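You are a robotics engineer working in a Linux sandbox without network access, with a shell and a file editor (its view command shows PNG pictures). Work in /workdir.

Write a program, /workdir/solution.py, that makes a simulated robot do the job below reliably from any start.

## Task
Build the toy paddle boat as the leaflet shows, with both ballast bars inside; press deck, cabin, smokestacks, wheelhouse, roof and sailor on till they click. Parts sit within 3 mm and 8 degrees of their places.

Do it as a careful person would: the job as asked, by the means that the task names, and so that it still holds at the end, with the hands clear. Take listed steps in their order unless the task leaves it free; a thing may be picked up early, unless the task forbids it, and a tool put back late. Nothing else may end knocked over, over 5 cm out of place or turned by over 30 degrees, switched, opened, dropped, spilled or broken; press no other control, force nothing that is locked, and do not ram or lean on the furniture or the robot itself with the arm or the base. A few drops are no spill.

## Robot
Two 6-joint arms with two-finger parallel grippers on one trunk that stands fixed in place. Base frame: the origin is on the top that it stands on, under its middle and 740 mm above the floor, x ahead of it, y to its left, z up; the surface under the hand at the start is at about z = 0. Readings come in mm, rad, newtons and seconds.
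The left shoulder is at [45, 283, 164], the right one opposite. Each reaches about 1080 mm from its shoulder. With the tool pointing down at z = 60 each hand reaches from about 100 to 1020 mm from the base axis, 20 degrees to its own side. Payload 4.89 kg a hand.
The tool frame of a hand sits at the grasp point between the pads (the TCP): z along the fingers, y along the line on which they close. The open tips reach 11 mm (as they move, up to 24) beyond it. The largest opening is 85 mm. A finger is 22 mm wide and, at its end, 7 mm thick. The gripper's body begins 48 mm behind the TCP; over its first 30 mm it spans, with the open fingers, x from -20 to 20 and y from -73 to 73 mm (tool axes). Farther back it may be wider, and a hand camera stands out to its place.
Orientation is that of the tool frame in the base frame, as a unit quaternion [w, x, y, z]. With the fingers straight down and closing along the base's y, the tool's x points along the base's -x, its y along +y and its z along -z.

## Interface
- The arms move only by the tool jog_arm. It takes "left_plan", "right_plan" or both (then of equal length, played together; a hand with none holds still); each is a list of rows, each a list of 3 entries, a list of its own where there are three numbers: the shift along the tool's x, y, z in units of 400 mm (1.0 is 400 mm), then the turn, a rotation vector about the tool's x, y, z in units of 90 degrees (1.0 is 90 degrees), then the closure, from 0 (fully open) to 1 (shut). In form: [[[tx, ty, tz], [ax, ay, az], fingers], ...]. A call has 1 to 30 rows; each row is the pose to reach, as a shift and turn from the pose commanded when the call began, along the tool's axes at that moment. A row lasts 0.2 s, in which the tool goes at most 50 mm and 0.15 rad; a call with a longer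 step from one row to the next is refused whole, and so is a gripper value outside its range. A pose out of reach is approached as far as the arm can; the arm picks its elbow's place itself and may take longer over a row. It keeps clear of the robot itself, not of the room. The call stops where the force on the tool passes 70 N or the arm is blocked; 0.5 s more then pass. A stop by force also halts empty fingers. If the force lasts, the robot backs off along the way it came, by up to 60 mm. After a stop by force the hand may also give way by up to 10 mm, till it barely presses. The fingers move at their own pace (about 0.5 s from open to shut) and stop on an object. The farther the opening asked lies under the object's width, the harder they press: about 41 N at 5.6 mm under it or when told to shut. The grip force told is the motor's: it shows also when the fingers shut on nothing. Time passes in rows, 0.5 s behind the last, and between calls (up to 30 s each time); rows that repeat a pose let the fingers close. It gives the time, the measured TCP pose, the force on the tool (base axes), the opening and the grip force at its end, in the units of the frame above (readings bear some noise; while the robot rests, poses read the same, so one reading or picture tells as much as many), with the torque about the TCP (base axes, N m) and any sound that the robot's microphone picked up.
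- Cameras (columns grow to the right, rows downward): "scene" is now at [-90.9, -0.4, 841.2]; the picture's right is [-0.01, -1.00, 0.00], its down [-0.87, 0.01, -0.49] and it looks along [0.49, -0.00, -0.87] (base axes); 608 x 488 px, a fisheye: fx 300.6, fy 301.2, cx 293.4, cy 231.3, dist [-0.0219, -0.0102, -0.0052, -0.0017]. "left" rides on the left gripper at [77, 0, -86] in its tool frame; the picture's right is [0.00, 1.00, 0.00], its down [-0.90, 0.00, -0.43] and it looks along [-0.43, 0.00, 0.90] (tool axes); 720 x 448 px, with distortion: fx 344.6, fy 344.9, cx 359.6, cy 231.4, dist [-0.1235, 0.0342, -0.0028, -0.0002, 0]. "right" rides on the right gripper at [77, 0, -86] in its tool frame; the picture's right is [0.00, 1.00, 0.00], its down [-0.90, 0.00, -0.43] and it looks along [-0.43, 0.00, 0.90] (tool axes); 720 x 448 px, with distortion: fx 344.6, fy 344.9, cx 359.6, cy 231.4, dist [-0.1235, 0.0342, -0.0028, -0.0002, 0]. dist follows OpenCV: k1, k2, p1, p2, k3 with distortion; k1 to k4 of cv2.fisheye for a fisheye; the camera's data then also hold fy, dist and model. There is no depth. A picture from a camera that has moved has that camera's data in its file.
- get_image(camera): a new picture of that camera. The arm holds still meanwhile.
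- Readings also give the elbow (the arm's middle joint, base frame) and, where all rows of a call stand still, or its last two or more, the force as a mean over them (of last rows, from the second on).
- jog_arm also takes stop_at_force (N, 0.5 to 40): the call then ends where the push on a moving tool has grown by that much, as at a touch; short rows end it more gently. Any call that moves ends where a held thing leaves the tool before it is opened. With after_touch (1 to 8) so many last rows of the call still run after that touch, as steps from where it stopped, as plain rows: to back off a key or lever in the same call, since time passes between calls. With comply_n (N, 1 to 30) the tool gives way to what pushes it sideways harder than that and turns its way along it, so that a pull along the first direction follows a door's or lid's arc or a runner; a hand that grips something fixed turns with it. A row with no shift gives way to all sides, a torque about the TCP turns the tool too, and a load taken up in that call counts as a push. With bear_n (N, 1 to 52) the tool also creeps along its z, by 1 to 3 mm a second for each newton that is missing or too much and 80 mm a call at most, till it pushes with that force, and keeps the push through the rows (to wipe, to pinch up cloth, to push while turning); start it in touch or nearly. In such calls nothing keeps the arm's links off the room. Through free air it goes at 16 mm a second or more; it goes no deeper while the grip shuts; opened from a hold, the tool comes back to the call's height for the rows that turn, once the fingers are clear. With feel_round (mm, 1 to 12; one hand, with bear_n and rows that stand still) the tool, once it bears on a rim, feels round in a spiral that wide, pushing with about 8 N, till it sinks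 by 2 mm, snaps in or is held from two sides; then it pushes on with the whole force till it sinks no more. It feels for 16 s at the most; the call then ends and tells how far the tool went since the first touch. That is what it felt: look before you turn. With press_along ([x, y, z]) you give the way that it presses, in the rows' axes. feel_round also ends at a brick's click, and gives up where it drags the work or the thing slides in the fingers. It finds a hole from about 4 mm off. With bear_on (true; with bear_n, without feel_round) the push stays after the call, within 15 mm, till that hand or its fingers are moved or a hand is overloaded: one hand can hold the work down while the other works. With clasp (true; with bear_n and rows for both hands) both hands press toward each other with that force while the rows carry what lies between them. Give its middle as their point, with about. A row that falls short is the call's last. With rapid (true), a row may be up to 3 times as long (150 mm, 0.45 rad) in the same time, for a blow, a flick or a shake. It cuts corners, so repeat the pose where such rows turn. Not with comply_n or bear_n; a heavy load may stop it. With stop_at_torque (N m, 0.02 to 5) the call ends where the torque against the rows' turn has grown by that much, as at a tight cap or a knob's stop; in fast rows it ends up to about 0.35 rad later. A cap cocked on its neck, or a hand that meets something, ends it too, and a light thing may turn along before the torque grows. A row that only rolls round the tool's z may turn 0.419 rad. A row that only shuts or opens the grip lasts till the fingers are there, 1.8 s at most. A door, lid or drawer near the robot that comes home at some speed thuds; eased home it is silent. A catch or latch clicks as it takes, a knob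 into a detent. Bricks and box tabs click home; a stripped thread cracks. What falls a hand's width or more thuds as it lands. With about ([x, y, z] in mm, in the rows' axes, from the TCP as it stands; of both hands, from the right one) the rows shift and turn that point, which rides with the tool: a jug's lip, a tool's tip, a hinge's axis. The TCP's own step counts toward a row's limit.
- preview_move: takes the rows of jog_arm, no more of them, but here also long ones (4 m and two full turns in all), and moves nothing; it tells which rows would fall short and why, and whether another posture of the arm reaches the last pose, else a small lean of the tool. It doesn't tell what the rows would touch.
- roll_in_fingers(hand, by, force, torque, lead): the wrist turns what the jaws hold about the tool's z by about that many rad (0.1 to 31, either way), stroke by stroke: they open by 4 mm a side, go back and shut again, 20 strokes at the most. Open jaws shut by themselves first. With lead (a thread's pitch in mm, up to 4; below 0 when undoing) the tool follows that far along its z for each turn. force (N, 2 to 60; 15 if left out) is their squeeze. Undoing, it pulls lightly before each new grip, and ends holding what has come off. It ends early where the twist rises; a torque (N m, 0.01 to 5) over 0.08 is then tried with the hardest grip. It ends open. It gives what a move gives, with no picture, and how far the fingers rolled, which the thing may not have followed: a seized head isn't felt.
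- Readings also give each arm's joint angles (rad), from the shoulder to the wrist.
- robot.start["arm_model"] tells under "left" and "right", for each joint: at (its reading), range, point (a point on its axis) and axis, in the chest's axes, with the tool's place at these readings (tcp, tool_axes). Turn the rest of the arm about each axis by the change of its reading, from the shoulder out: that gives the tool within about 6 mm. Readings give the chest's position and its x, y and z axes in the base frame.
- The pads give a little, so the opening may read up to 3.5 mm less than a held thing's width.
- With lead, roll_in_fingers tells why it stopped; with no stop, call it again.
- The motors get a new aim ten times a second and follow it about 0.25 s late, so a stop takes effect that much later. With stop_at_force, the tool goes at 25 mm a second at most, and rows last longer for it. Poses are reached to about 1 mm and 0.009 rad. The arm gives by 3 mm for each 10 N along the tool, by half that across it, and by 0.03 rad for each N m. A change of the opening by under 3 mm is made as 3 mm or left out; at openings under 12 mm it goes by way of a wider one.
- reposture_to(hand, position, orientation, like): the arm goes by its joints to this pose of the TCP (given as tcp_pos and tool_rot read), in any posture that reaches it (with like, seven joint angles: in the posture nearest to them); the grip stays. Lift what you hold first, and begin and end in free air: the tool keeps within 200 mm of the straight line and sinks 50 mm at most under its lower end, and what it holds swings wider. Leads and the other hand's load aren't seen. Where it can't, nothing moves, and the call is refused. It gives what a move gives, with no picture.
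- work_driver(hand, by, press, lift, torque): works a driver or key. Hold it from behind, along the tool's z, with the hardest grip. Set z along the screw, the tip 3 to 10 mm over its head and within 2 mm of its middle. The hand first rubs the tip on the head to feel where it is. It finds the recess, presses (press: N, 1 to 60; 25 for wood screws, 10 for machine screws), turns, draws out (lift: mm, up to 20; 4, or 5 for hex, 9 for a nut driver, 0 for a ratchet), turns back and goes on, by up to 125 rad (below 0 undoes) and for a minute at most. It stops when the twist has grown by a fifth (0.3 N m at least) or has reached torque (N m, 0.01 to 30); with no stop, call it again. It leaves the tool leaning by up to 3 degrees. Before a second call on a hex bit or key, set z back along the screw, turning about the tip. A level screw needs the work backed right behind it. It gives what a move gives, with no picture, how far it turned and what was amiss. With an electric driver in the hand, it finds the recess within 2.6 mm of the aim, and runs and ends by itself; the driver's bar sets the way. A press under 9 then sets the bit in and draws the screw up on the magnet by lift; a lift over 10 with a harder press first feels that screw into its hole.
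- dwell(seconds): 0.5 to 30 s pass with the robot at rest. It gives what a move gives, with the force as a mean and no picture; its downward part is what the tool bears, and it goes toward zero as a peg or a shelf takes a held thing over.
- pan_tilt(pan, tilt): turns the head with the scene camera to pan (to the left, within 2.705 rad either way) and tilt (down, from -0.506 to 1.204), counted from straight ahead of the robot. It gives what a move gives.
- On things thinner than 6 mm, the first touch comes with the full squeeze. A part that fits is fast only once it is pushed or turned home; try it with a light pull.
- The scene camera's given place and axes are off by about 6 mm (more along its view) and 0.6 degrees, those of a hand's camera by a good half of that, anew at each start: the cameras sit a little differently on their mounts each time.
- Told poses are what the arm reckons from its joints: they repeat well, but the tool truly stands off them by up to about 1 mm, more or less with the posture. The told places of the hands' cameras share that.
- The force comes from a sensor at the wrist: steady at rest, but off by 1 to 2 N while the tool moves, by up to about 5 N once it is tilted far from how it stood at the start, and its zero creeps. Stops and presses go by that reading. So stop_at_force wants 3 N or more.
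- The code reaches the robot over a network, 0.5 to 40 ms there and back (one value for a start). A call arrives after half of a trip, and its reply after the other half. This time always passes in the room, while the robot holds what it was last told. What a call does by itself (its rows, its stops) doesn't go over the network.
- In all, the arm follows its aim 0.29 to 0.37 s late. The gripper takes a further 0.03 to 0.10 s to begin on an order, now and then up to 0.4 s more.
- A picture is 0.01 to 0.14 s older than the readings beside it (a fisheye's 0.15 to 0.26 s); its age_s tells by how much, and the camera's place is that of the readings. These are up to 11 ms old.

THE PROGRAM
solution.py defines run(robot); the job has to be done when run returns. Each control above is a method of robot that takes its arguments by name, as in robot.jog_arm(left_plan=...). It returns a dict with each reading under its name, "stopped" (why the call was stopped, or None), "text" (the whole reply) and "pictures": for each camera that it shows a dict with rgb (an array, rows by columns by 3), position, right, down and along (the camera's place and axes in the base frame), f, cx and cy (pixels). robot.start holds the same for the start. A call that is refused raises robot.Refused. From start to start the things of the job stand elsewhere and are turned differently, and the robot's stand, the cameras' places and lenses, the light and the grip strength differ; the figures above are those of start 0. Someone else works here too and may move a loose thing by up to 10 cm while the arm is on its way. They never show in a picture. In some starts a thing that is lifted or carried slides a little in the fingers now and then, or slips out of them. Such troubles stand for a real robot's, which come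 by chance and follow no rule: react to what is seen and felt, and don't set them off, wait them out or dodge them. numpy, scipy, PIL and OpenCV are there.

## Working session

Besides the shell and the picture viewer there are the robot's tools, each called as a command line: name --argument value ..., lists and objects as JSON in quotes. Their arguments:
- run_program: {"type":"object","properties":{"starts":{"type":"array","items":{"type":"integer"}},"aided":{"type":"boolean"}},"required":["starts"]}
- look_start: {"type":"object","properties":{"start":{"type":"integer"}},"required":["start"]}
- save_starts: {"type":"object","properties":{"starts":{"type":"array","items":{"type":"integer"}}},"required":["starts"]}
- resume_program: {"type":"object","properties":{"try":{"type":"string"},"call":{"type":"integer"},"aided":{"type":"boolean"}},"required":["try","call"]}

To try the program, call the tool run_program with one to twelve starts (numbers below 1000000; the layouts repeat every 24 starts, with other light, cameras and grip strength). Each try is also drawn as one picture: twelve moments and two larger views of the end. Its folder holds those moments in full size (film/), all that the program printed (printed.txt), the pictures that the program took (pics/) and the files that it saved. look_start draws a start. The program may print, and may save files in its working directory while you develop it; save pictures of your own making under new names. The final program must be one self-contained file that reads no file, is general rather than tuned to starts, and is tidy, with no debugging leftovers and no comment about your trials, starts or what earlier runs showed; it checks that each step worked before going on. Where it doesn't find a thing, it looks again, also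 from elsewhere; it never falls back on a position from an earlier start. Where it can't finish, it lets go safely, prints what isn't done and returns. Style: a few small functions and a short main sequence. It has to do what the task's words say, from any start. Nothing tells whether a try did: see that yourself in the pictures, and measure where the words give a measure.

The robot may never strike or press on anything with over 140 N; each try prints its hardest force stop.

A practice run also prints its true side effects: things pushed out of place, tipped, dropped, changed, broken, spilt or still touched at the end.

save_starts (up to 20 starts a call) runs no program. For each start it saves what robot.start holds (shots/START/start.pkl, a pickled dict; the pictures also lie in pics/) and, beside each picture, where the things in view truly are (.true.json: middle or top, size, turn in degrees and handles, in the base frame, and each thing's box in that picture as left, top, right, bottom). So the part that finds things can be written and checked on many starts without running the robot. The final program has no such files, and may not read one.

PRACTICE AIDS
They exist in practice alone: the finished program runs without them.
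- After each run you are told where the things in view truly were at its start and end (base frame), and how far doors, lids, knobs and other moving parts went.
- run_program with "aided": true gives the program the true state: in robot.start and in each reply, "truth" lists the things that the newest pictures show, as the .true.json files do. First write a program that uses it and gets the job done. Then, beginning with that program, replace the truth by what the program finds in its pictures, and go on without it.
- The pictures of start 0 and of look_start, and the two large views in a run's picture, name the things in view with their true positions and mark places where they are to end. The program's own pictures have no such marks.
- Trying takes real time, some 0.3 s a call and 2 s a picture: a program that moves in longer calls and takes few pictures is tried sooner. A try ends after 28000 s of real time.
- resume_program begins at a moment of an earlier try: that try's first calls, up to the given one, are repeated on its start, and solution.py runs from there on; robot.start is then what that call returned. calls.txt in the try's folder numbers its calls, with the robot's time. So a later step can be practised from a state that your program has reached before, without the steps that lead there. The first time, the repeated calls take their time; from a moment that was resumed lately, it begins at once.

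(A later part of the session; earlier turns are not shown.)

```bash
cd /workdir && sed -n 620,1060p solution.py
```

```text
    return weights @ (strength * ramp(abs(misses), 1.6, 0.6)), weights.sum()


def evidence(thing, views, scenery):
    """The shares of a thing's visible edges and surface that the views bear out, and how much of it they show."""
    edges, paint, shown = [np.zeros(2)], [np.zeros(2)], 0
    points, normals, colours = thing.shape.skin
    points, normals, upper = apply(thing.pose, points), normals @ thing.pose[:3, :3].T, normals @ skyward(thing.pose) > 1
    for view in views:
        edges.append(edges_found(thing, view, scenery))
        front = ((unit(view.pose[:3, 3] - points) * normals).sum(1) > 0.25) & (upper | (not thing.shape.shiny))
        seen = np.flatnonzero(front)[in_sight(view, thing, points[front], scenery)]
        paint.append([view.rate(colours[seen], view.project(points[seen])).sum(), len(seen)])
        shown = max(shown, len(seen) / max(1, front.sum()))
    return *(good / max(count, 10) for good, count in (np.sum(edges, 0), np.sum(paint, 0))), shown


def likeness(shape, poses, views, blur, creases=False):
    """A quick rating of many poses by the contrast across the outline and perhaps the creases, `blur` mm to each side."""
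    points, sides = shape.edge_points, shape.sides[shape.edge_of]
    total, count = np.zeros(len(poses)), np.zeros(len(poses))
    for view in views:
        eyes = np.einsum("pji,pj->pi", poses[:, :3, :3], view.pose[:3, 3] - poses[:, :3, 3])
        facing = np.tensordot(eyes, sides, (1, 2)) > (sides * points[:, None]).sum(2)
        if shape.shiny:
            facing &= np.tensordot(skyward(poses), sides, (1, 2)) > 1
        outline = facing[..., 0] != facing[..., 1]
        which, index = np.nonzero(outline | (facing[..., 0] & shape.creased[shape.edge_of] & creases))
        edges = shape.edges[shape.edge_of[index]]
        outward = unit(np.cross(edges[:, 1] - edges[:, 0], points[index] - eyes[which]))
        behind = sides[index, facing[which, index, 0].astype(int)] if shape.shiny else sides[index].sum(1)
        outward *= blur * np.sign((outward * behind).sum(1))[:, None]
        inner, outer = (view.project(np.einsum("nij,nj->ni", poses[which, :3, :3], points[index] + way) + poses[which, :3, 3])
                        for way in (-outward, outward))
        colours = shape.colours[shape.edge_of[index], facing[which, index, 1].astype(int)]
        step = ramp(contrast(sample(view.image, inner) - sample(view.image, outer)), 4, 25 if creases else 40)
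        rating = view.rate(colours, inner) * (0.2 + step) - 0.2 * view.rate(colours, outer)
        seen, weights = view.unobstructed(outer), np.where(outline[which, index], 1, 0.5)
        total += np.bincount(which, weights * rating * seen, len(poses))
        count += np.bincount(which, weights * (0.1 + 0.9 * seen), len(poses))
    return total / np.maximum(count, 1)


# ---------------------------------------------------------------- moving an arm


class Setback(Exception):
    """A step did not work out."""


def between(start, end, fractions):
    step = untwist(inv(start) @ end)
    return np.array([start @ twist(step * fraction) for fraction in fractions])


class Arm(Kinematics):
    def __init__(self, cell, name, side):
        start = cell.robot.start
        model = start["arm_model"][name]
        super().__init__(side, np.add(model["point"][0], start["chest position"]), np.delete(model["range"], 2, 0))
        self.cell, self.name, self.opening = cell, name, FULL_OPENING
        self.lens = inv(self.pose()) @ camera_pose(start["pictures"][name])
        self.mount, self.calibrated = np.eye(4), False
        self.load = self.grip = self.width = self.berth = None

    def read(self, key):
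        return np.array(self.cell.reading[f"{self.name}_{key}"])

    def pose(self):
        return pose(self.read("tcp_pos"), Rotation.from_quat(np.roll(self.read("tool_rot"), -1)).as_matrix())

    def angles(self):
        return np.delete(self.read("joint angles"), 2)

    def boxes(self):
        """Boxes round the hand and what it holds."""
        if not self.load:
            return gripper_boxes(self.opening)
        corners = apply(self.grip, self.load.shape.corners)
        return np.concatenate([gripper_boxes(self.read("grip_width")), [[corners.min(0), corners.max(0)]]])

    def play(self, tools, **options):
        """Run through the tool poses; tells why the robot stopped, if it did."""
        for done in range(0, len(tools), 30):
            steps = [untwist(inv(self.pose()) @ tool) for tool in tools[done:done + 30]]
            rows = [[list(step[:3] / 400), list(step[3:] * 2 / np.pi), 1 - self.opening / FULL_OPENING] for step in steps]
            self.cell.order("jog_arm", **{f"{self.name}_plan": rows}, **options)
            self.follow_load()
            if self.cell.reading["stopped"]:
                break
        return self.cell.reading["stopped"]

    def follow_load(self):
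        part = self.load
        if part:
            part.pose = self.pose() @ self.grip
            if self.read("grip_width") < self.width - 4.5:
                self.load, part.fallen = None, True
                raise Setback(f"the {part.name} slipped out of the fingers")

    def reach(self, tools):
        stopped = self.play(tools)
        if stopped or norm(self.pose()[:3, 3] - tools[-1][:3, 3]) > 6:
            raise Setback(f"the {self.name} arm fell short: {stopped or 'out of reach'}")

    def line(self, goal, stride):
        step = untwist(inv(self.pose()) @ goal)
        count = int(max(norm(step[:3]) / stride, norm(step[3:]) / 0.1)) + 1
        return between(self.pose(), goal, np.arange(1, count + 1) / count)

    def move(self, goal, stride=20):
        self.reach(self.line(goal, stride))

    def feel(self, goal, stride=2, force=4):
        """Move gently toward the goal; tells whether a touch ended the move."""
        return bool(self.play(self.line(goal, stride), stop_at_force=force))

    def feel_round(self):
        """Feel for the seat in a spiral; tells whether the load sank into it."""
        return "sank" in (self.play([self.pose()] * 2, bear_n=9, feel_round=3, press_along=list(-self.pose()[2, :3])) or "")

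    def set_fingers(self, opening):
        self.opening = float(np.clip(opening, 0, FULL_OPENING))
        self.play([self.pose()])

    def headroom(self, tool):
        """How far the hand and its load must rise from a pose to be above everything near them."""
        points = Space(self.cell, self, without=[self.load]).points
        top = points[norm(points[:, :2] - tool[:2, 3]) < 130, 2].max(initial=45)
        return max(0, top + 11 - apply(tool, box_corners(self.boxes()))[:, 2].min())

    def rise(self):
        self.play(self.line(shift(z=self.headroom(self.pose())) @ self.pose(), 10))

    def release(self, spread):
        self.load = None
        self.set_fingers(self.width + spread)
        self.rise()

    def fold(self):
        """Raise the forearm, then lean back, which takes the arm away from whatever stands on the table."""
        swivel, lean, *_, roll = self.angles()
        for lean, forearm in ((lean, max(0.9, lean + 0.5)), (-0.55, 0.75)):
            goal = np.array([swivel, lean, forearm - lean, forearm, np.pi / 2, roll])
            self.reach(self.tool(np.linspace(self.angles(), goal, int(abs(goal - self.angles()).max() / 0.05) + 2)[1:]))
        self.berth = self.pose()

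    def leg(self, start, end):
        """Joint angles along a straight line between two postures."""
        a, b = self.tool([start, end])
        count = int(max(norm(a[:3, 3] - b[:3, 3]) / 30, abs(end - start).max() / 0.08)) + 1
        while True:
            share = np.linspace(0, 1, count + 1)
            tools = a + (b - a) * share[:, None, None]
            tools[:, :3, 2] = unit(tools[:, :3, 2])
            q = self.joints(tools, roll=start[5] + (end[5] - start[5]) * share)
            if count > 150 or not abs(np.diff(q, axis=0)).sum(1).max() > 0.2 and largest_turn(self.tool(q)) < 0.13:
                return q
            count += count // 3 + 1

    def routes(self, goal):
        """Ways to the goal, the lowest and most direct first, each as the postures at its corners."""
        start = self.pose()

        def raised(tool, level):
            return self.joints(shift(z=max(0, level - tool[2, 3])) @ tool)[0]

        origin, last = self.angles(), self.joints(goal)[0]
        for level in (0, 70, 85, 100, 120, 145, 180, 230, 300, 380):
            yield [origin, raised(start, level), raised(goal, level), last]
        for _ in range(150):
            level = self.cell.random.uniform(80, 450)
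            middle = (start[:3, 3] + goal[:3, 3]) / 2 + self.cell.random.normal(0, 130, 3)
            via = self.joints(pose([*middle[:2], level]) @ DOWN, roll=(origin[5] + last[5]) / 2)[0]
            yield [origin, raised(start, min(level, 150)), via, raised(goal, min(level, 150)), last]

    def travel(self, goal):
        """Go to a pose by a way that is clear of everything known."""
        space = Space(self.cell, self, without=[self.load])
        least = min(0, np.nanmin(space.arm_gap(np.array([self.angles(), self.joints(goal)[0]]))) - 2)
        for corners in self.routes(goal):
            if np.isnan(corners).any():
                continue
            legs = [self.leg(a, b) for a, b in zip(corners, corners[1:])]
            if all(len(q) < 150 and (space.arm_gap(q) > least).all() for q in legs) and \
                    all(space.passable(self.tool(q), self.boxes()) for q in legs[1:-1]):
                for q in legs:
                    if abs(q[-1] - q[0]).max() > 0.006:
                        self.reach(self.tool(q[1:]))
                return self.move(goal) if norm(self.pose()[:3, 3] - goal[:3, 3]) > 2 else None
        raise Setback(f"the {self.name} arm has no clear way")

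    def picture(self):
        self.cell.order("dwell", seconds=0.5)
        self.follow_load()
        hand = [prism("black", rectangle(*(high - low)[:2] / 2, *(high + low)[:2] / 2), low[2], high[2], at=self.pose())
                for low, high in gripper_boxes(self.read("grip_width")) + [[-0.5], [0.5]]]
        picture = self.cell.robot.get_image(camera=self.name)["pictures"][self.name]
        view = View(picture, self.pose() @ self.lens, self.mount, Shape(*hand).triangles)
        view.balance(self.cell.board)
        return view


def largest_turn(tools):
    cosines = (np.einsum("nij,nij->n", tools[1:, :3, :3], tools[:-1, :3, :3]) - 1) / 2
    return np.arccos(np.clip(cosines, -1, 1)).max()


class Space:
    """Clearances of one arm and its hand from all that is known to stand around."""

    def __init__(self, cell, arm, without=(), above=-np.inf):
        self.cell, self.arm = cell, arm
        things = [thing for thing in cell.scenery() if thing not in (cell.leaflet, *without)]
        self.points = np.vstack([apply(thing.pose, thing.shape.cloud) for thing in things])
        self.tree, self.points = cKDTree(self.points[::5]), self.points[self.points[:, 2] > above]
        other = next(other for other in cell.arms if other is not arm)
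        resting = other.spheres(other.joints(other.berth))[0]
        self.fixed, self.fixed_radii = np.vstack([POLE, resting]), np.r_[POLE_RADII, other.RADII + 15]

    def arm_gap(self, q):
        """Room to spare round the arm in each posture; NaN where there is no posture."""
        gaps, known = np.full(len(q), np.nan), ~np.isnan(q).any(1)
        if known.any():
            spheres, radii, outer = self.arm.spheres(q[known]), self.arm.RADII, slice(22, 44)
            gaps[known] = np.min([
                (leaflet_gap(self.cell.leaflet.pose, spheres) - radii).min(1) - self.cell.leaflet_margin,
                sphere_gap(spheres, radii, self.fixed, self.fixed_radii),
                (self.tree.query(spheres[:, outer], distance_upper_bound=85)[0] - radii[outer]).min(1) - 10,
                (spheres[:, outer, 2] - radii[outer]).min(1) - 25,
                self.arm.self_gap(spheres)], 0)
        return gaps

    def floor_gap(self, tools, boxes):
        corners = box_corners(boxes) @ tools[:, :3, :3].transpose(0, 2, 1) + tools[:, None, :3, 3]
        return (corners[..., 2] - floor(self.cell.board, corners, overhang=4)).min(1)

    def hand_gap(self, tool, boxes, enough=10):
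        """The hand's distance from the things on the table, up to `enough`."""
        low, high = (apply(tool, box_corners(boxes)).min(0) - enough, apply(tool, box_corners(boxes)).max(0) + enough)
        x, y, z = self.points.T
        near = self.points[(x > low[0]) & (x < high[0]) & (y > low[1]) & (y < high[1]) & (z > low[2])]
        return box_distance(apply(inv(tool), near), boxes).min(initial=enough)

    def passable(self, tools, boxes):
        corners = box_corners(boxes) @ tools[:, :3, :3].transpose(0, 2, 1) + tools[:, None, :3, 3]
        level = 52 if all(part.pose is not None for part in self.cell.parts) else 85
        return (corners[..., 2].min() > level and leaflet_gap(self.cell.leaflet.pose, corners).min() > 8
                and all(self.hand_gap(tool, boxes) >= 10 for tool in tools))

    def strain(self, tools, way=(np.eye(4),)):
        """The cost of each tool pose for the arm, infinite if it can't also be held after each shift of `way`."""
        q = self.arm.joints(tools)
        gaps = np.min([self.arm_gap(self.arm.joints(step @ tools)) for step in way], 0)
        with np.errstate(invalid="ignore"):
            cost = (10 * ramp(gaps, 30, 0) + 10 * ramp(self.arm.room(q), 0.3, 0) + abs(q - self.arm.angles()).max(1)
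                    + self.cell.random.uniform(0, 1e-3 + self.cell.restlessness, len(q)))
            return np.where(gaps > 0, cost, np.inf)


def box_corners(boxes):
    return boxes[:, list(itertools.product((0, 1), repeat=3)), [0, 1, 2]].reshape(-1, 3)


# ---------------------------------------------------------------- finding things

ON_THE_LEVEL = (20, 20, 0.01, 1e-4, 1e-4, 0.2)
ANY_WAY = (8, 8, 0.5, 0.1, 0.1, 0.3)
NUDGED = (0.4, 0.4, 0.15, 0.001, 0.001, 0.004)
SEATED = (0.4, 0.4, 0.2, 0.004, 0.004, 0.004)
TIPPED = (2, 2, 2, 0.04, 0.02, 0.02)
TUMBLED = (3, 3, 3, 0.1, 0.1, 0.1)


def poses_round(frame, half_size, spacing, yaws, rest=np.eye(4)):
    spots = np.array([frame @ pose(spot) for spot in grid(*half_size, spacing).reshape(-1, 3)])
    return (spots[:, None] @ np.array([turn(Z, yaw) @ rest for yaw in yaws])).reshape(-1, 4, 4)


def best_of(thing, poses, views, blur):
    ratings = likeness(thing.shape, poses, views, blur)
    thing.pose = poses[ratings.argmax()]
    return ratings.max()


def unclaimed(view, things, colour):
    """A copy of the view that shows a colour only where none of the things accounts for it."""
    claimed = np.zeros(view.image.shape[:2], np.uint8)
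    alike = [COLOURS.index(c) for c in ("white", "black", "steel")] if colour >= COLOURS.index("white") else [colour]
    for thing in things:
        triangles = apply(thing.pose, thing.shape.triangles)
        ahead = (apply(inv(view.pose), triangles)[..., 2] > 20).all(1)
        claims = np.isin(thing.shape.paints, alike) | (thing.shape is LEAFLET)
        for claim in (False, True) if claimed.any() else (True,):
            for corners in view.project(triangles[ahead & (claims == claim)]):
                cv2.fillConvexPoly(claimed, np.int32(np.rint(corners)), int(claim))
    view = copy.copy(view)
    view.rates = view.rates.copy()
    view.rates[colour] *= 1 - cv2.dilate(claimed, np.ones((5, 5)))
    return view


def seeds(shape, views, spots, count):
    """The spots of a grid round which the views show most of a shape's telling colour."""
    total, seen = 0, 0
    for view in views:
        pixels = view.project(spots)
        clear = view.unobstructed(pixels)
        total, seen = total + view.rate(shape.beacon[0], pixels) * clear, seen + clear
    blur = 0.25 * shape.radius / norm(spots[0, 1, :2] - spots[0, 0, :2])
    rates = cv2.GaussianBlur(np.float32(total / np.maximum(seen, 1)), (0, 0), blur)
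    rates -= cv2.morphologyEx(rates, cv2.MORPH_OPEN, np.ones((int(10 * blur),) * 2))
    peaks = np.flatnonzero((rates >= cv2.dilate(rates, np.ones((7, 7)))) & (rates > 0.1))
    chosen = []
    for spot in spots.reshape(-1, 3)[peaks[np.argsort(-rates.flat[peaks])]]:
        if len(chosen) < count and all(norm(spot - known) > shape.radius for known in chosen):
            chosen.append(spot)
    return chosen


def showing(thing, views):
    return [view for view in views if view.unobstructed(view.project(thing.centre()))]


def quality(thing, views, scenery):
    edges, paint, shown = evidence(thing, views, scenery)
    return edges * min(1, 0.2 + paint) * min(1, shown / 0.3)


def guesses(part, views, area, rests):
    """Likely poses of a part that lies on a grid of spots, the likeliest first."""
    found, size, probe = [], part.shape.radius, Thing(part.name, part.shape)
    for rest in rests:
        lift = 1.2 * apply(rest, part.shape.beacon[1])[2] * Z
        period = 360 / part.order if abs(rest[2, 2]) > 0.9 else 180 if part.reversible else 360
        for spot in seeds(part.shape, views, area + lift, 16):
            near = [view for view in views if view.unobstructed(view.project(spot))]
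            for start in np.arange(0, period, 180):
                yaws = start + np.arange(0, min(period, 180), 15)
                best_of(probe, poses_round(pose(spot - lift), (size / 5,) * 2, size / 5, yaws, rest), near, 1.5 + size / 15)
                rough = pose(rotation=probe.pose[:3, :3]) @ pose(-part.shape.centre)
                finer = poses_round(pose(probe.centre()), (size / 7,) * 2, size / 14, (-8, -4, 0, 4, 8), rough)
                found.append((best_of(probe, finer, near, 1.5), probe.pose))
    return [where for _, where in sorted(found, key=first, reverse=True)]


def room_for(part, poses, scenery):
    """How well a part could lie at each pose near its own: 1 if it touches the scenery and doesn't reach into it."""
    points = np.vstack([apply(thing.pose, thing.shape.cloud) for thing in scenery])
    points = points[norm(points - part.centre()) < 1.5 * part.shape.radius]
    points, (skin, normals, _) = points[::len(points) // 250 + 1], part.shape.skin
    local = (points - poses[:, None, :3, 3]) @ poses[:, :3, :3]
    gaps, nearest = cKDTree(skin).query(local)
    inside = ramp(((skin[nearest] - local) * normals[nearest]).sum(2), 1, 3).sum(1)
    body = skin[::len(skin) // 200 + 1] @ poses[:, :3, :3].transpose(0, 2, 1) + poses[:, None, :3, 3]
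    height = (body[..., 2] - floor(next(thing for thing in scenery if thing.shape is BOARD), body, overhang=-2)).min(1)
    return 1 / (1 + inside / 8 + 3 * ramp(height, -2, -11) + ramp(np.minimum(height, gaps.min(1, initial=10)), 4, 8))


def fit_from(start, thing, views, scenery, spread):
    """The quality and the pose of a fit that begins at `start`."""
    thing.pose = start
    fit([thing], showing(thing, views), scenery, spread, (8, 6, 5, 4, 3, 2, 2, 1.5))
    tilt = np.degrees(np.arccos(min(1, abs(thing.pose[2, :3]).max())))
    likely = room_for(thing, thing.pose[None], scenery)[0] if thing.fallen and spread is not SEATED else 1 - 0.005 * tilt
    return quality(thing, showing(thing, views), scenery) * likely, thing.pose


def tumble(part, views, scenery, count=40):
    """The quality and the pose of the best fit, at any angle, of a part that lies about where it is thought to be."""
    probe, others = copy.copy(part), [thing for thing in scenery if thing is not part]
    probe.shape = TILTED_BAR if part.shape is BAR else part.shape
    views = [unclaimed(view, others, probe.shape.beacon[0]) for view in views]
    random, size, inner = np.random.default_rng(0), part.shape.radius, pose(-part.shape.centre)
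    frames = np.array([pose(part.centre(), turned) for turned in Rotation.random(count * 8, 0).as_matrix()])
    for noise in (0.3, 0.25, 0.2, 0.15, 0.1, 0.07, 0.05):
        steps = random.normal(0, noise, (len(frames), 3200 // len(frames), 6)) * np.repeat([min(size, 30), 1], 3)
        steps[:, 0] = 0
        tried = frames[:, None] @ np.array([[twist(step) for step in row] for row in steps])
        ratings = np.array([likeness(probe.shape, row @ inner, views, 0.4 + noise * size / 4, creases=True) for row in tried])
        ratings *= room_for(probe, tried.reshape(-1, 4, 4) @ inner, others).reshape(ratings.shape)
        kept = np.argsort(-ratings.max(1))[:max(count, len(frames) * 2 // 3)]
        frames = tried[kept, ratings[kept].argmax(1)]
    fits = [fit_from(frame @ inner, probe, views, others, TUMBLED) for frame in frames]
    return max(fit_from(part.pose, part, views, others, TUMBLED), *fits, key=first)


def right_way_round(part, views, scenery):
    """Turn a part by the half turn, if any, with which its sockets and studs explain most of the edges seen."""
    start, middle, fits = part.pose, pose(part.shape.middle), []
    for flip in (np.eye(4), turn(X, 180), turn(Y, 180), turn(Z, 180)):
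        rating, where = fit_from(start @ middle @ flip @ inv(middle), part, views, scenery, TUMBLED)
        explained = sum(np.dot(edges_found(part, view, scenery), (1, -0.15)) for view in views)
        fits.append((explained * evidence(part, views, scenery)[1], rating, where))
    part.pose = max((option for option in fits if option[1] >= 0.8 * fits[0][1]), key=first)[2]


def find(part, views, areas, scenery, rests, hops=0, spread=ANY_WAY):
    """Fit a part where it was, where the views suggest, and at random hops from the best fit; tells how good that is."""
    others = [thing for thing in scenery if thing is not part]
    views = [unclaimed(view, others, part.shape.beacon[0]) for view in views]
    starts = [part.pose] * (part.pose is not None)
    for area in areas:
        starts += guesses(part, views, area, rests)[:3 + 2 * len(rests)]
    best = max([(0, part.pose)] + [fit_from(start, part, views, others, spread) for start in starts], key=first)
    for hop in np.random.default_rng(0).normal(0, 2, (hops if best[0] > 0.05 else 0, 6)) / np.repeat([1, 0.8 * part.shape.radius], 3):
        centre = pose(apply(best[1], part.shape.centre))
        best = max(best, fit_from(centre @ twist(hop) @ inv(centre) @ best[1], part, views, others, spread), key=first)
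    rating, part.pose = best
    return rating


def settle(part, views, board, scenery):
    """Lay a part that was fitted nearly level exactly on the board or the table, unless it lies across the board's edge."""
    if part.order == ROUND and abs(part.pose[2, 2]) < 0.8:
        part.pose = part.pose @ turn(Z, np.degrees(np.arctan2(-part.pose[2, 0], part.pose[2, 1])))
    axis, centre = part.pose[:3, np.argmax(abs(part.pose[2, :3]))], pose(part.centre())
    axis = axis * np.sign(axis[2])
    level = centre @ turn(unit(np.cross(axis, Z)), angle(axis, Z)) @ inv(centre) @ part.pose
    corners, height = apply(level, part.shape.corners), floor(board, part.centre(), overhang=-6)
    gap = corners[:, 2].min() - height
    if angle(axis, Z) < 6 and abs(gap) < 6 and floor(board, corners).max() == height:
        part.pose = shift(z=-gap) @ level
        fit([part], views, scenery, (3, 3, 0.01, 1e-4, 1e-4, 0.1), (4, 3, 2, 1.5, 1.5))


# ---------------------------------------------------------------- the robot and what it knows

class Cell:
    def __init__(self, robot):
        self.robot, self.reading = robot, robot.start
        self.random, self.restlessness, self.clicks = np.random.default_rng(0), 0, 0
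        self.hull = Part("hull", HULL, [], 1, [], 0)
        self.board, self.leaflet = Thing("board", BOARD), Thing("leaflet", LEAFLET)
        self.parts, self.leaflet_margin, self.adrift = kit(), 40, False
        self.arms, self.active = [Arm(self, "left", 1), Arm(self, "right", -1)], None

    def order(self, control, **arguments):
        try:
            self.reading = getattr(self.robot, control)(**arguments)
        except self.robot.Refused as refusal:
```

```bash
cd /workdir && sed -n 1060,1420p solution.py
```

```text
        except self.robot.Refused as refusal:
            raise Setback(f"a move was refused: {refusal}") from refusal
        self.clicks += "snap" in self.reading["text"]
        self.leaflet_margin += 15 * ("leant on" in self.reading["text"])

    def scenery(self):
        return [thing for thing in (self.board, self.leaflet, self.hull, *self.parts) if thing.pose is not None]

    def boat(self):
        return [self.hull, *(part for part in self.parts if part.seat is not None)]

    def boat_top(self):
        return [thing for thing in self.boat() if thing.shape in (HULL, DECK)][-1]

    def free_seats(self, part):
        taken = [other.seat for other in self.parts if other is not part and other.seats is part.seats]
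        return [k for k in range(len(part.seats)) if k not in taken]

    def over_hull(self, part):
        return (abs(apply(inv(self.hull.pose), part.centre()) - HULL.centre)[:2] < (113, 40)).all()

    def use(self, arm):
        """Only one arm is out at a time."""
        if self.active not in (None, arm):
            self.active.travel(self.active.berth)
        self.active = arm

    def switching_cost(self, arm):
        return (8 if self.active not in (None, arm) else 0) + (0 if arm.calibrated else 25)

    def viewpoint(self, arm, points, distance, slant, unlike):
        """The best tool pose for a picture of the points, with its cost."""
        points = points.reshape(-1, 3)
        target, ray = points.mean(0), turn(Y, -14)[:3, 2]
        ranges = distance * np.array([1, 1.3, 1.7])
        leans = [np.eye(4)] + [turn(Z, way) @ turn(Y, lean) @ turn(Z, -way) for lean in (15, 30) for way in range(0, 360, 45)]
        turned = (np.array(leans)[:, None] @ np.array([turn(Z, yaw) @ DOWN for yaw in range(0, 360, 30)])).reshape(-1, 4, 4)
        tools = np.vstack([pose(target) @ turned @ pose(-arm.lens[:3, 3] - far * ray) for far in ranges])
        space = Space(self, arm, without=[arm.load])
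        cameras = tools @ arm.lens
        x, y, z = np.einsum("pji,pnj->ipn", cameras[:, :3, :3], points - cameras[:, None, :3, 3])
        framed = (abs(x) < 1.05 * z) & (y > -0.66 * z) & ((y < 0.09 * z) | ((abs(x) < 0.25 * z) & (y < 0.47 * z)))
        steepness = np.degrees(np.arccos(-tools[:, 2, :3] @ ray))
        cost = (space.strain(tools) + 60 * (1 - framed.mean(1)) + np.repeat([0, 7, 16], len(turned))
                + 0.3 * abs(steepness - slant) + 10 * (1 + tools[:, 2, 2]))
        for view in unlike:
            cost += 12 * ramp(unit(cameras[:, :2, 3] - target[:2]) @ unit(view.pose[:2, 3] - target[:2]), -0.3, 1)
            cost += 8 * ramp(cameras[:, :3, 0] @ view.pose[:3, 0], -0.3, 1)
        blinds = np.vstack([apply(thing.pose, thing.shape.triangles) for thing in (self.leaflet, *self.boat())])
        boxes = arm.boxes() if arm.load else gripper_boxes(FULL_OPENING)

        def rate(k):
            if not space.passable(tools[k:k + 1], boxes):
                return np.inf, None
            return cost[k] + 40 * hidden(cameras[k, :3, 3], points, blinds).mean(), tools[k]

        return cheapest(cost, rate)

    def look(self, points, distance, slant=20, unlike=(), arm=None):
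        """Take a picture of the points from about this distance and angle, and from another side than `unlike`."""
        arms = [arm] if arm else [each for each in self.arms if each.load] or self.arms
        options = [(cost + self.switching_cost(each), each, tool) for each in arms
                   for cost, tool in [self.viewpoint(each, points, distance, slant, unlike)]]
        cost, arm, tool = min(options, key=first)
        if np.isinf(cost):
            raise Setback("no arm can take the picture")
        self.use(arm)
        arm.opening = arm.opening if arm.load else FULL_OPENING
        arm.travel(tool)
        return arm.picture()

    def look_twice(self, centre, size, distance, slant, unlike=()):
        points = centre + grid(size, size, size / 2)
        view = self.look(points, distance, slant, unlike)
        return [view, self.look(points, distance, slant, [view, *unlike], self.active)]

    def ground(self, points):
        return points * (1, 1, 0) + floor(self.board, points)[..., None] * Z

    def shelves(self):
        """Grids of spots on the boat on which a part may come to lie."""
        levels = {HULL: 4, DECK: 36, CABIN: 64}
        return [apply(self.hull.pose, grid(100, 50, 2) + levels[thing.shape] * Z) for thing in self.boat() if thing.shape in levels]

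    def track_boat(self, views):
        """Fit the boat anew, as it shifts when touched and may ride up on a chock, and note if it is not there."""
        before, fits = self.hull.pose, []
        level = shift(*before[:2, 3], floor(self.board, before[:3, 3], overhang=60)) @ turn(Z, heading(before))
        perched = [(level @ shift(z=38) @ turn(X, roll) @ shift(z=-35), TIPPED) for roll in (-4, 4) if len(views) > 1]
        for start, spread in [(level, NUDGED), (before, NUDGED), *perched]:
            self.put_boat(start)
            fit(self.boat(), views, self.scenery(), spread, (8, 6, 4, 3, 2, 1.5, 1.5))
            if not fits or angle(self.hull.pose[:3, 2], Z) > 2.5:
                edges, paint, shown = evidence(self.boat_top(), views, self.scenery())
                fits.append((edges - 0.05 * len(fits[:1]), paint, shown, self.hull.pose))
        edges, paint, shown, where = max(fits, key=first)
        lost = edges < 0.3 or paint < 0.4
        self.put_boat(before if lost or shown < 0.02 else where)
        self.adrift = lost if shown > 0.12 else self.adrift

    def put_boat(self, where):
        carry(self.boat(), where @ inv(self.hull.pose))

    def find_boat(self):
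        """Look for the boat round where it was."""
        top = self.boat_top()
        was, centre = top.pose, top.centre()
        views = self.look_twice(centre, 110, 300, 20)
        area = apply(shift(*centre[:2], was[2, 3]), grid(200, 200, 4))
        scenery = [thing for thing in self.scenery() if thing not in self.boat()]
        rating = find(top, views, [area], scenery, top.rests[:1], hops=4)
        found, top.pose = top.pose, was
        if rating > 0.2:
            carry(self.boat(), found @ inv(was))
            self.track_boat(views)
        if self.adrift:
            raise Setback("the boat is not to be found")

    def orient(self):
        """Find hull, board and leaflet with the scene camera."""
        for pan in (0, 0.5, -0.5):
            self.order("pan_tilt", pan=pan, tilt=1.05)
            self.order("dwell", seconds=0.5)
            picture = self.robot.get_image(camera="scene")["pictures"]["scene"]
            views = [View(picture, camera_pose(picture))]
            for spot in seeds(HULL, views, grid(600, 750, 5) + (450, 0, 25), 1):
                best_of(self.hull, poses_round(shift(*spot[:2], BOARD_TOP), (18, 18), 9, range(0, 360, 8), shift(5)), views, 6)
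                fit([self.hull], views, [], ON_THE_LEVEL, (3, 2, 2, 1.5))
                self.board.pose = self.hull.pose @ inv(HULL_ON_BOARD)
                views[0].balance(self.board)
                fit([self.hull, self.board], views, [self.hull], ON_THE_LEVEL)
                behind = self.board.pose @ shift(0, 310, -BOARD_TOP)
                best_of(self.leaflet, poses_round(behind, (210, 105), 15, range(-32, 33, 4)), views, 10)
                sideways = [self.leaflet.pose @ shift(x) for x in range(-120, 121, 10)]
                rating, self.leaflet.pose = max((fit_from(start, self.leaflet, views, [], ON_THE_LEVEL) for start in sideways), key=first)
                if evidence(self.hull, views, [])[1] > 0.75 and rating > 0.3:
                    return
        raise Setback("the hull or the leaflet is not in sight")

    def hull_points(self):
        return apply(self.hull.pose, grid(110, 40, 20) + (-20, 0, 33))

    def calibrate(self, arm):
        """Measure how the hand's camera sits on its mount, from pictures of the bare hull taken from all round."""
        rough, views, marks = not any(each.calibrated for each in self.arms), [], []
        for distance in (320, 220, 165, 165, 165):
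            view = self.look(self.hull_points(), distance, 20, views, arm)
            before = self.hull.pose
            best_of(self.hull, poses_round(before, (12, 12) if views else (44, 44), 4, (-2, 0, 2)), [view], 3)
            find(self.hull, [view], [], self.scenery(), [], hops=10, spread=(10, 10, 6, 0.02, 0.02, 0.05))
            edges, paint, shown = evidence(self.hull, [view], self.scenery())
            if edges < 0.45 or paint < 0.7 or shown < 0.3:
                self.hull.pose = before
                continue
            views.append(view)
            marks.append(view.project(apply(self.hull.pose, HULL.corners)))
            arm.mount, self.hull.pose = solve_mount(views, marks, before)
            if rough:
                carry([self.board, self.leaflet], self.hull.pose @ inv(before))
        if len(views) < 3:
            raise Setback(f"the {arm.name} camera has too few good views of the hull")
        for view, seen in zip(views, marks):
            hull = copy.copy(self.hull)
            fit([hull], [view], [self.leaflet], (1, 1, 1, 0.005, 0.005, 0.005), (3, 2, 2, 1.5, 1.5))
            seen[:] = view.project(apply(hull.pose, HULL.corners))
        arm.mount, self.hull.pose = solve_mount(views, marks, self.hull.pose)
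        arm.calibrated, self.leaflet_margin = True, 18

    def calibrate_cameras(self):
        """Calibrate the camera of each hand that can get over the hull."""
        def cost(arm):
            return self.viewpoint(arm, self.hull_points(), 220, 20, ())[0]

        for arm in sorted(self.arms, key=cost):
            if not arm.calibrated and (cost(arm) < 35 or not any(each.calibrated for each in self.arms)):
                self.calibrate(arm)

    def survey(self, known=None):
        """Find the loose parts, but for a known one, in pictures of the board and the table round it."""
        views = [self.look(apply(self.board.pose, grid(140, 180, 30) + (x, -30, 15)), 400, 10) for x in (-270, 0, 270)]
        fit([self.board], views, self.scenery(), ON_THE_LEVEL, (10, 7, 5, 3, 2, 1.5))
        area = self.ground(apply(self.board.pose, grid(480, 300, 3)))
        loose = [part for part in self.parts if part.seat is None and part is not known]
        for part in loose:
            part.pose = None
        for part in sorted(loose, key=lambda part: (part.shape.shiny, -np.prod(np.ptp(part.shape.corners, axis=0)))):
            rating = find(part, views, [area] + self.shelves() * part.fallen, self.scenery(), part.rests if part.fallen else part.rests[:1])
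            if rating < 0.25:
                part.pose = None


def carry(things, change):
    for thing in things:
        thing.pose = change @ thing.pose


def solve_mount(views, marks, guess):
    """The camera's offset on its mount and the level pose of the hull that put the hull's corners on the marks."""
    def unpack(unknowns):
        return twist(unknowns[:6]), guess @ twist([*unknowns[6:8], 0, 0, 0, unknowns[8]])

    def errors(unknowns):
        mount, hull = unpack(unknowns)
        for view in views:
            view.pose = view.nominal @ mount
        misses = [view.project(apply(hull, HULL.corners)) - seen for view, seen in zip(views, marks)]
        return np.r_[np.ravel(misses) / 3, unknowns[:6] / np.repeat([3, 0.007], 3)]

    solution = least_squares(errors, np.zeros(9), x_scale="jac").x
    return unpack(solution)


# ---------------------------------------------------------------- choosing grasps

PICK_SPREAD, RELEASE_SPREAD, TIGHT_SPREAD = 11, 8, 6
DETOUR_WORTH, DETOUR_COST = 45, 12


class Grasp:
    """A way to hold a part: the tool's pose in the part's frame, the width between the pads and how poor a hold it is."""

    def __init__(self, tool, width, cost=0):
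        self.tool, self.width, self.cost = tool, width, cost


@cache
def grasps(part, least):
    """The ways to hold a part in which the pads touch at least this share of what they do in the best one."""
    skin, found = part.shape.surface(spacing=0.7)[0], []
    for rank, (pinch, width) in enumerate(part.pinches):
        tip = tip_depth(width)
        for lean, back in itertools.product(range(0, 360 if part.order % 2 else 181, 15), (0, 2, 4, 6)):
            tool = pinch @ turn(Y, lean) @ DOWN @ shift(z=2 - back - tip)
            x, y, z = apply(inv(tool), skin).T
            touched = ramp(tip - z, 0, 3) @ ((abs(y) > width / 2 - 0.4) & (abs(x) < 10) & (z > tip - 37))
            if touched and box_distance(apply(inv(tool), part.shape.cloud), gripper_boxes(width + 3)).min() > 0.7:
                found.append((touched, rank, tool, width))
    most = max(found, key=first)[0]
    return [Grasp(tool @ flip, width, rank + 4 * np.log2(most / touched) ** 1.3)
            for touched, rank, tool, width in found if touched > least * most for flip in (np.eye(4), turn(Z, 180))]


def way_in(tool):
    """The direction from which open fingers come down on either side of a part."""
    return unit(Z - tool[2, 1] * tool[:3, 1])


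class Stances:
    """The tool poses in which each of some grasps holds a part at each of some targets, with their costs."""

    def __init__(self, space, holds, targets, spread):
        self.space, self.tools = space, targets @ np.array([hold.tool for hold in holds])[:, None]
        self.boxes = [gripper_boxes(min(FULL_OPENING, hold.width + spread), hold.width) for hold in holds]
        lean = np.degrees(np.arccos(np.clip(-self.tools[..., 2, 2], -1, 1)))
        cant = np.degrees(np.arcsin(np.clip(abs(self.tools[..., 2, 1]), 0, 1)))
        self.costs = np.where((lean < 65) & (cant < 35), 0.06 * lean + 0.002 * lean ** 2 + 0.1 * cant, np.inf)
        for costs, tools, boxes in zip(self.costs, self.tools, self.boxes):
            open_to = np.isfinite(costs)
            costs[open_to] += crowding(space.floor_gap(tools[open_to], boxes)) / 2
        open_to = np.isfinite(self.costs)
        self.costs[open_to] += space.strain(self.tools[open_to], way=[shift(z=z) for z in (0, 70)])

    def best(self, hold):
        def rate(k):
            tool = self.tools[hold, k]
            gap = np.inf
            for up in (0, 7, 15, 25, 40, 60):
                gap = min(gap, self.space.hand_gap(pose(up * way_in(tool)) @ tool, self.boxes[hold])) if gap else 0
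            return self.costs[hold, k] + crowding(gap), tool

        return cheapest(self.costs[hold], rate)


def crowding(gap):
    return np.where(gap > 0.8, 8 / np.clip(gap, 0.8, 10) - 0.8, np.inf)


def seat_targets(cell, part):
    return np.vstack([cell.hull.pose @ shift(z=part.drop) @ part.seats[k] @ part.likenesses for k in cell.free_seats(part)])


def choose_grasp(cell, part, targets, spread):
    """The best (arm, width, tool pose) to pick a part up so that it can be put down at one of the targets."""
    holds, options = grasps(part, 0.05 if spread == TIGHT_SPREAD else 0.15), []
    for arm in cell.arms:
        space = Space(cell, arm, without=[part])
        picks = Stances(space, holds, part.pose @ part.likenesses, spread)
        usable = np.flatnonzero(np.isfinite(picks.costs.min(1)))
        if len(usable):
            places = Stances(space, [holds[k] for k in usable], targets, RELEASE_SPREAD)
            own = np.array([holds[k].cost for k in usable]) + cell.switching_cost(arm)

            def rate(k):
                cost, tool = picks.best(usable[k])
                return own[k] + cost + (places.best(k)[0] if np.isfinite(cost) else 0), (arm, holds[usable[k]].width, tool)

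            options.append(cheapest(own + picks.costs[usable].min(1) + places.costs.min(1), rate))
    return min(options, key=first, default=(np.inf, None))


def stance_for(cell, arm, targets):
    """The tool pose that puts the load at the best of the targets; the fingers may touch down a little before it."""
    for lift in (0, 2, 5):
        space, hold = Space(cell, arm, without=[arm.load]), Grasp(inv(arm.grip), arm.width)
        cost, tool = Stances(space, [hold], shift(z=lift) @ targets, RELEASE_SPREAD).best(0)
        if np.isfinite(cost):
            return shift(z=-lift) @ tool
    raise Setback(f"the {arm.load.name} can't be put down as it is held")


def free_spots(cell, part, count=3):
    """Spots on the board with room round them, near the boat and away from the table's edge."""
    size = part.shape.radius
    spots = apply(cell.board.pose, grid(*BOARD_SIZE - min(size, 45) - 15, 10).reshape(-1, 3))
    things = [thing for thing in cell.scenery() if thing is not part]
    room = cKDTree(np.vstack([apply(thing.pose, thing.shape.cloud)[:, :2] for thing in things])).query(spots[:, :2])[0] - size
    chosen = []
    exposure = ramp(apply(inv(cell.board.pose), spots)[:, 1], 0, -BOARD_SIZE[1])
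    for k in np.argsort(0.1 * norm(spots - cell.hull.centre()) + 20 * exposure - np.minimum(room, 50)):
        if len(chosen) < count and room[k] > -0.1 * size and all(norm(spots[k] - spot) > 120 for spot in chosen):
            chosen.append(spots[k])
    return chosen


def resting_places(cell, part):
    """Poses in which a part can be laid down on the board."""
    places = []
    for rest in part.rests:
        corners, centre = apply(rest, part.shape.corners), apply(rest, part.shape.centre)
        if norm(corners[corners[:, 2] < 0.5, :2] - centre[:2]).max() > 0.3 * centre[2]:
            yaws = [0] if part.order == ROUND and abs(rest[2, 2]) > 0.9 else range(0, 360, 60)
            places += [pose(spot) @ turn(Z, yaw) @ shift(*-centre[:2]) @ rest for spot in free_spots(cell, part) for yaw in yaws]
    return places


def unloading_places(cell, part, tip):
    """Poses just over the board in which a part is turned as it lies, but by up to `tip` degrees nearer to its usual rest."""
    ups = part.pose[:3, :3] @ part.likenesses[:, :3, :3] @ part.rests[0][2, :3]
    up = ups[ups[:, 2].argmax()]
    tipped = turn(unit(np.cross(up, Z)), min(tip, angle(up, Z))) @ pose(-part.centre()) @ part.pose
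    tipped = shift(z=1 - apply(tipped, part.shape.corners)[:, 2].min()) @ tipped
    places = [pose(spot) @ turn(Z, yaw) @ tipped @ part.likenesses for spot in free_spots(cell, part) for yaw in range(0, 360, 60)]
    return np.reshape(places, (-1, 4, 4))


def plan_transfer(cell, part, spread):
    """How to pick a part up and where to bring it: to its seats, else to a rest from which to reach them, else into the open."""
    seats, start = seat_targets(cell, part), part.pose
    direct, pick = choose_grasp(cell, part, seats, spread)
    best = direct, (pick, cell.hull, seats)
    if direct > DETOUR_WORTH:
        for place in resting_places(cell, part):
            cost, pick = choose_grasp(cell, part, place @ part.likenesses, spread)
            if cost + DETOUR_COST < best[0]:
                part.pose = place
                onward = DETOUR_COST + min(choose_grasp(cell, part, seats, PICK_SPREAD)[0], 200)
                best, part.pose = min(best, (cost + onward, (pick, cell.board, place @ part.likenesses)), key=first), start
    for tip in (60, 45, 30, 0):
        if np.isinf(best[0]):
            places = unloading_places(cell, part, tip)
            cost, pick = choose_grasp(cell, part, places, spread)
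```

```bash
cd /workdir && sed -n 1420,1740p solution.py
```

```text
            cost, pick = choose_grasp(cell, part, places, spread)
            best = cost, (pick, cell.board, places)
    return best[1] if np.isfinite(best[0]) else None


# ---------------------------------------------------------------- the steps

HINTED, FOUND, CERTAIN = 0.12, 0.33, 0.55
SHOVE = 22


def examine(cell, part, again=2):
    """Measure a part's pose in two close pictures, and again if it is off their middle; tells whether it is there."""
    size, spot, top = part.shape.radius, part.centre(), apply(part.pose, part.shape.corners)[:, 2].max()
    views = cell.look_twice(np.r_[spot[:2], top - 2], min(size, 60), 160 + size, 28)
    aboard = bool(norm(part.centre() - cell.hull.centre()) < 130)
    if aboard:
        cell.track_boat(views)
    seat, rating, seated = seat_of(cell, part, slack=3), 0, (0, None)
    if seat is not None:
        seated = fit_from(cell.hull.pose @ part.seats[seat], part, views, cell.scenery(), SEATED)
        seated = seated if seat_of(cell, part) is not None else (0, None)
        rating = find(part, views, [], cell.scenery(), [], hops=4)
    if rating < CERTAIN or not seated[0]:
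        areas = [cell.ground(part.centre() + grid(40 + 2 * size, 40 + 2 * size, 2))] + cell.shelves() * aboard
        rating = find(part, views, areas, cell.scenery(), part.rests if part.fallen else part.rests[:1], hops=14)
    if part.fallen and rating > HINTED and seated[0] < CERTAIN:
        views += cell.look_twice(part.centre(), min(size, 60), 160 + size, 35, unlike=views)
        if rating < CERTAIN or cell.over_hull(part):
            rating, part.pose = tumble(part, views, cell.scenery())
        if not part.reversible:
            right_way_round(part, views, [thing for thing in cell.scenery() if thing is not part])
    if seated[0] > 0.8 * rating:
        part.pose = seated[1]
    if rating > FOUND and not cell.over_hull(part):
        settle(part, views, cell.board, cell.scenery())
    if again and rating > FOUND and norm(part.centre() - spot) > 20:
        return examine(cell, part, again - 1)
    return rating > FOUND


def search(cell, part, spot):
    """Look for a part round a spot; tells whether something like it is there."""
    part.pose = None
    views = cell.look_twice(cell.ground(spot), 110, 340, 20)
    areas = [cell.ground(spot + grid(260, 260, 2.5)), *cell.shelves()]
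    rating = find(part, views, areas, cell.scenery(), part.rests, hops=10)
    return rating > HINTED


def locate(cell, part):
    """Find a part where it was, near there, or anywhere."""
    if part.pose is not None:
        spot = part.centre()
        if not part.fallen and examine(cell, part):
            return
        part.fallen = True
        if search(cell, part, spot) and examine(cell, part):
            return
    part.pose = None
    cell.survey()
    if part.pose is None or not examine(cell, part):
        part.pose, part.fallen = None, True
        raise Setback(f"the {part.name} is not to be found")


def seat_of(cell, part, slack=1):
    """The number of the seat that a part is in, if any."""
    for k in cell.free_seats(part):
        errors = inv(cell.hull.pose @ part.seats[k]) @ part.pose @ part.likenesses
        if norm(apply(errors[0], part.shape.centre) - part.shape.centre) < 2.4 * slack and \
                ((errors[:, 2, 2] > np.cos(np.radians(7 * slack))) & (errors[:, 0, 0] > np.cos(np.radians(11 * slack)))).any():
            return k


def pick(cell, part, arm, width, tool, spread):
    cell.use(arm)
    grip, arm.opening = inv(tool) @ part.pose, min(FULL_OPENING, width + spread)
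    arm.travel(pose(50 * way_in(tool)) @ tool)
    view = arm.picture()
    fit([part], [view], cell.scenery(), (0.3, 0.3, 0.1, 0.002, 0.002, 0.005), (4, 3, 2, 2))
    edges, paint, shown = evidence(part, [view], cell.scenery())
    if shown > 0.3 and (edges < 0.25 or paint < 0.3 and not part.fallen):
        raise Setback(f"the {part.name} has been moved")
    arm.feel(tool, stride=3)
    short = (inv(arm.pose()) @ tool)[:3, 3]
    if norm(short) > 2.5:
        raise Setback(f"the fingers met something on their way to the {part.name}")
    arm.set_fingers(width - 9)
    if not -4 < arm.read("grip_width") - width < 2.5:
        arm.set_fingers(max(width, arm.read("grip_width")) + spread)
        raise Setback(f"the fingers did not get the {part.name}")
    arm.load, arm.grip, arm.width = part, pose(short * (1, 0, 1)) @ grip, width
    if arm.feel(shift(z=part.entry + 3) @ arm.pose(), stride=3, force=12):
        arm.release(spread)
        raise Setback(f"the {part.name} did not come up")


def check_grip(cell, arm, view):
    """Measure how the load sits in the fingers: as it was taken, or slid toward their tips."""
    part, tool, fits = arm.load, arm.pose(), []
    sight = unit(part.centre() - view.pose[:3, 3])
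    across = unit(np.cross(tool[:3, 1], sight))
    for slide in (0, 2.7, 4.2, 6, 8):
        part.pose = tool @ shift(z=slide) @ arm.grip
        frame = pose(part.centre(), np.c_[across, np.cross(sight, across), sight])
        fit([part], [view], cell.scenery(), (0.4, 0.2, 0.03, 0.002, 0.003, 0.002), (5, 4, 3, 2, 2), frame)
        doubt = 0.1 * (slide > 0) + 0.1 * norm(part.centre() - frame[:3, 3])
        fits.append((evidence(part, [view], cell.scenery())[0] - doubt, part.pose))
    part.pose = max(fits, key=first)[1]
    arm.grip = inv(tool) @ part.pose


def hover(cell, arm, base, targets, watching):
    """Bring the load just over the best of the targets, checking grip and boat on the way; gives that target."""
    part = arm.load
    for low in (False, True):
        tool = stance_for(cell, arm, base.pose @ targets)
        target = inv(base.pose) @ tool @ arm.grip
        arm.travel(shift(z=arm.headroom(tool)) @ tool)
        if low and arm.feel(shift(z=part.entry + 7) @ tool, stride=3):
            raise Setback(f"the {part.name} met something on its way down")
        view = arm.picture()
        check_grip(cell, arm, view)
        if watching:
            cell.track_boat([view])
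        if watching and cell.adrift:
            cell.find_boat()
            return hover(cell, arm, base, targets, watching=False)
    return base.pose @ target


def lower(arm, tool, up, beyond):
    """Lower the load to a pose, and so far beyond, till it touches; tells how high above the pose that is."""
    arm.move(pose((arm.load.entry + 3.5) * up) @ tool, stride=2)
    if not arm.feel(pose(-beyond * up) @ tool, stride=1, force=8 if beyond else 4) and beyond:
        raise Setback(f"nothing bears the {arm.load.name}")
    return (arm.pose() - tool)[:3, 3] @ up


def insert(arm, tool, up, offsets):
    """Try the load's seat at each offset, then feel round for it; tells whether the load is in."""
    part = arm.load
    limit, sideways = min(4.5, part.entry / 2 + 0.7), unit(np.cross(tool[:3, 1], up))
    if part.drop:
        return lower(arm, tool, up, beyond=0) < limit
    for x, y in offsets:
        if lower(arm, pose(x * sideways + y * tool[:3, 1]) @ tool, up, beyond=9) < limit:
            return True
    sank = arm.feel_round()
    return sank or (arm.pose() - tool)[:3, 3] @ up < limit


def mount(cell, arm, targets):
    """Put the load into one of its seats and let go; after a miss, measure the boat again and search wider."""
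    part, clicks = arm.load, cell.clicks
    for offsets in ([(0, 0)], [(0, 0), (1.6, 0), (-1.6, 0), (0, 1.4), (0, -1.4), (3.2, 0), (-3.2, 0), (0, 0)]):
        if len(offsets) > 1:
            arm.rise()
            cell.find_boat()
        target = hover(cell, arm, cell.hull, targets, watching=True)
        tool = target @ inv(arm.grip)
        if insert(arm, tool, cell.hull.pose[:3, 2], offsets):
            part.pose, part.fallen = shift(z=-part.drop) @ target, False
            carry([part, *cell.boat()], shift(*(arm.pose() - tool)[:2, 3]) if len(offsets) == 1 else np.eye(4))
            arm.release(RELEASE_SPREAD)
            part.clicked = cell.clicks > clicks
            return
    raise Setback(f"the {part.name} does not go into its place")


def lay_down(cell, arm, targets):
    """Put the load down on the board and let go."""
    part, target = arm.load, hover(cell, arm, cell.board, targets, watching=False)
    height = lower(arm, target @ inv(arm.grip), Z, beyond=9)
    part.pose, part.fallen = target, part.fallen or abs(height) > 3 or 0.05 < abs(target[2, 2]) < 0.998
    arm.release(RELEASE_SPREAD)


def touch(cell, part, spots):
    """Set the shut fingers on a part at the best of some spots on its top; gives the arm."""
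    targets = np.array([pose(spot) @ turn(Z, heading(cell.hull.pose) + yaw) for spot in spots for yaw in range(0, 360, 30)])
    options = []
    for arm in cell.arms:
        space = Space(cell, arm, above=max(spot[2] for spot in spots) + 3)
        cost, tool = Stances(space, [Grasp(DOWN @ shift(z=-tip_depth(0)), 0)], targets, 0).best(0)
        options.append((cost + cell.switching_cost(arm), arm, tool))
    cost, arm, tool = min(options, key=first)
    if np.isinf(cost):
        raise Setback(f"no hand can get at the {part.name}")
    cell.use(arm)
    arm.opening = 0
    arm.travel(shift(z=arm.headroom(tool)) @ tool)
    touched = arm.feel(shift(z=7) @ tool, stride=3) or arm.feel(shift(z=-5) @ tool, stride=1)
    if not touched or arm.pose()[2, 3] - tool[2, 3] > 5:
        raise Setback(f"the top of the {part.name} is not where it was seen")
    return arm


def shove(cell, part):
    """Drag a part that no hand can take toward open room."""
    points = apply(part.pose, part.shape.cloud)
    others = Space(cell, cell.active, without=[part], above=points[:, 2].min() + 4).points
    ways = np.c_[circle(SHOVE, corners=16), np.zeros(16)]
    gaps = cKDTree(others).query(points + ways[:, None], distance_upper_bound=25)[0]
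    way = ways[np.argmax(np.sqrt(np.minimum(gaps, 25)).mean(1) + cell.random.normal(0, 0.1, len(ways)))]
    tops = points[points[:, 2] > points[:, 2].max() - 4]
    part.fallen = True
    arm = touch(cell, part, tops[np.argsort(norm(tops - part.centre()))[:30:3]])
    arm.feel(shift(z=-3) @ arm.pose(), stride=1, force=5)
    arm.feel(pose(way - 2 * Z) @ arm.pose(), stride=3, force=12)
    arm.rise()


def press(cell, part):
    """Press on a part with the shut fingers till it clicks."""
    clicks = cell.clicks
    arm = touch(cell, part, [apply(cell.hull.pose @ part.seats[seat_of(cell, part)], part.button)])
    for force in (12, 18, 25, 32, 39, 46, 52):
        if cell.clicks == clicks:
            arm.play([arm.pose()] * 4, bear_n=force)
    part.clicked, part.presses = cell.clicks > clicks, part.presses + 1
    arm.rise()


def transfer(cell, part):
    """Bring a part to its seat, or nearer to that."""
    for spread in (PICK_SPREAD, TIGHT_SPREAD):
        if spread == TIGHT_SPREAD:
            cell.survey(known=part)
        if plan := plan_transfer(cell, part, spread):
            grasp, base, targets = plan
            pick(cell, part, *grasp, spread)
            return (mount if base is cell.hull else lay_down)(cell, cell.active, inv(base.pose) @ targets)
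    if not cell.restlessness:
        raise Setback(f"no hand can take the {part.name}")
    shove(cell, part)


def recover(cell):
    """Get the hand clear and empty after a setback."""
    arm = cell.active
    arm.rise()
    if arm.load:
        cell.adrift = True
        places = np.reshape([place @ arm.load.likenesses for place in resting_places(cell, arm.load)], (-1, 4, 4))
        lay_down(cell, arm, inv(cell.board.pose) @ places)


def persist(cell, step, tries):
    """Repeat a step till it tells that it is done, in other postures after each setback; tells whether it got there."""
    cell.restlessness = 0
    for _ in range(tries):
        try:
            if cell.restlessness and cell.active:
                recover(cell)
            if step():
                return True
        except Setback as setback:
            print(f"Setback: {setback}.")
            cell.restlessness += 2
    return False


def prepare(cell):
    """Get the arms out of the way, calibrate the cameras and find everything."""
    for arm in cell.arms:
        if arm.berth is None:
            arm.fold()
    if not any(arm.calibrated for arm in cell.arms):
        cell.orient()
    cell.calibrate_cameras()
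    cell.survey()
    return True


def advance(cell, part):
    """Take the next step that a part needs; tells whether it is in its place and fast."""
    if not part.clicked:
        locate(cell, part)
    if cell.adrift:
        cell.find_boat()
        return False
    seat = seat_of(cell, part, slack=3 if part.clicked else 1)
    if seat is None:
        transfer(cell, part)
    elif part.button and not part.clicked and part.presses < 3:
        press(cell, part)
    else:
        part.seat, part.pose, part.fallen = seat, cell.hull.pose @ part.seats[seat], False
    return part.seat is not None


def withdraw(cell):
    if cell.active:
        recover(cell)
        cell.active.travel(cell.active.berth)
    return True


def let_go(arm):
    """Lower the load where it is till it touches, and open the fingers."""
    arm.feel(shift(z=-arm.pose()[2, 3]) @ arm.pose(), stride=4)
    arm.release(PICK_SPREAD)
    return True


def run(robot):
    cell = Cell(robot)
    rechecked = [part for part in cell.parts if part.shape in (WHEEL, RING)]
    if persist(cell, lambda: prepare(cell), 4):
        for part in cell.parts + rechecked:
            part.seat = None
            if not persist(cell, lambda: advance(cell, part), 20):
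                break
    if not persist(cell, lambda: withdraw(cell), 4) and cell.active.load:
        persist(cell, lambda: let_go(cell.active), 1)
    for part in cell.parts:
        if part.seat is None or part.button and not part.clicked:
            print(f"Not done: the {part.name} {'is not in its place' if part.seat is None else 'did not click'}.")
```

```bash
cd /workdir && cp solution.py v/solution_026.py && ls
```

```text
dev
pics
runs
shots
solution.py
start0
v
```

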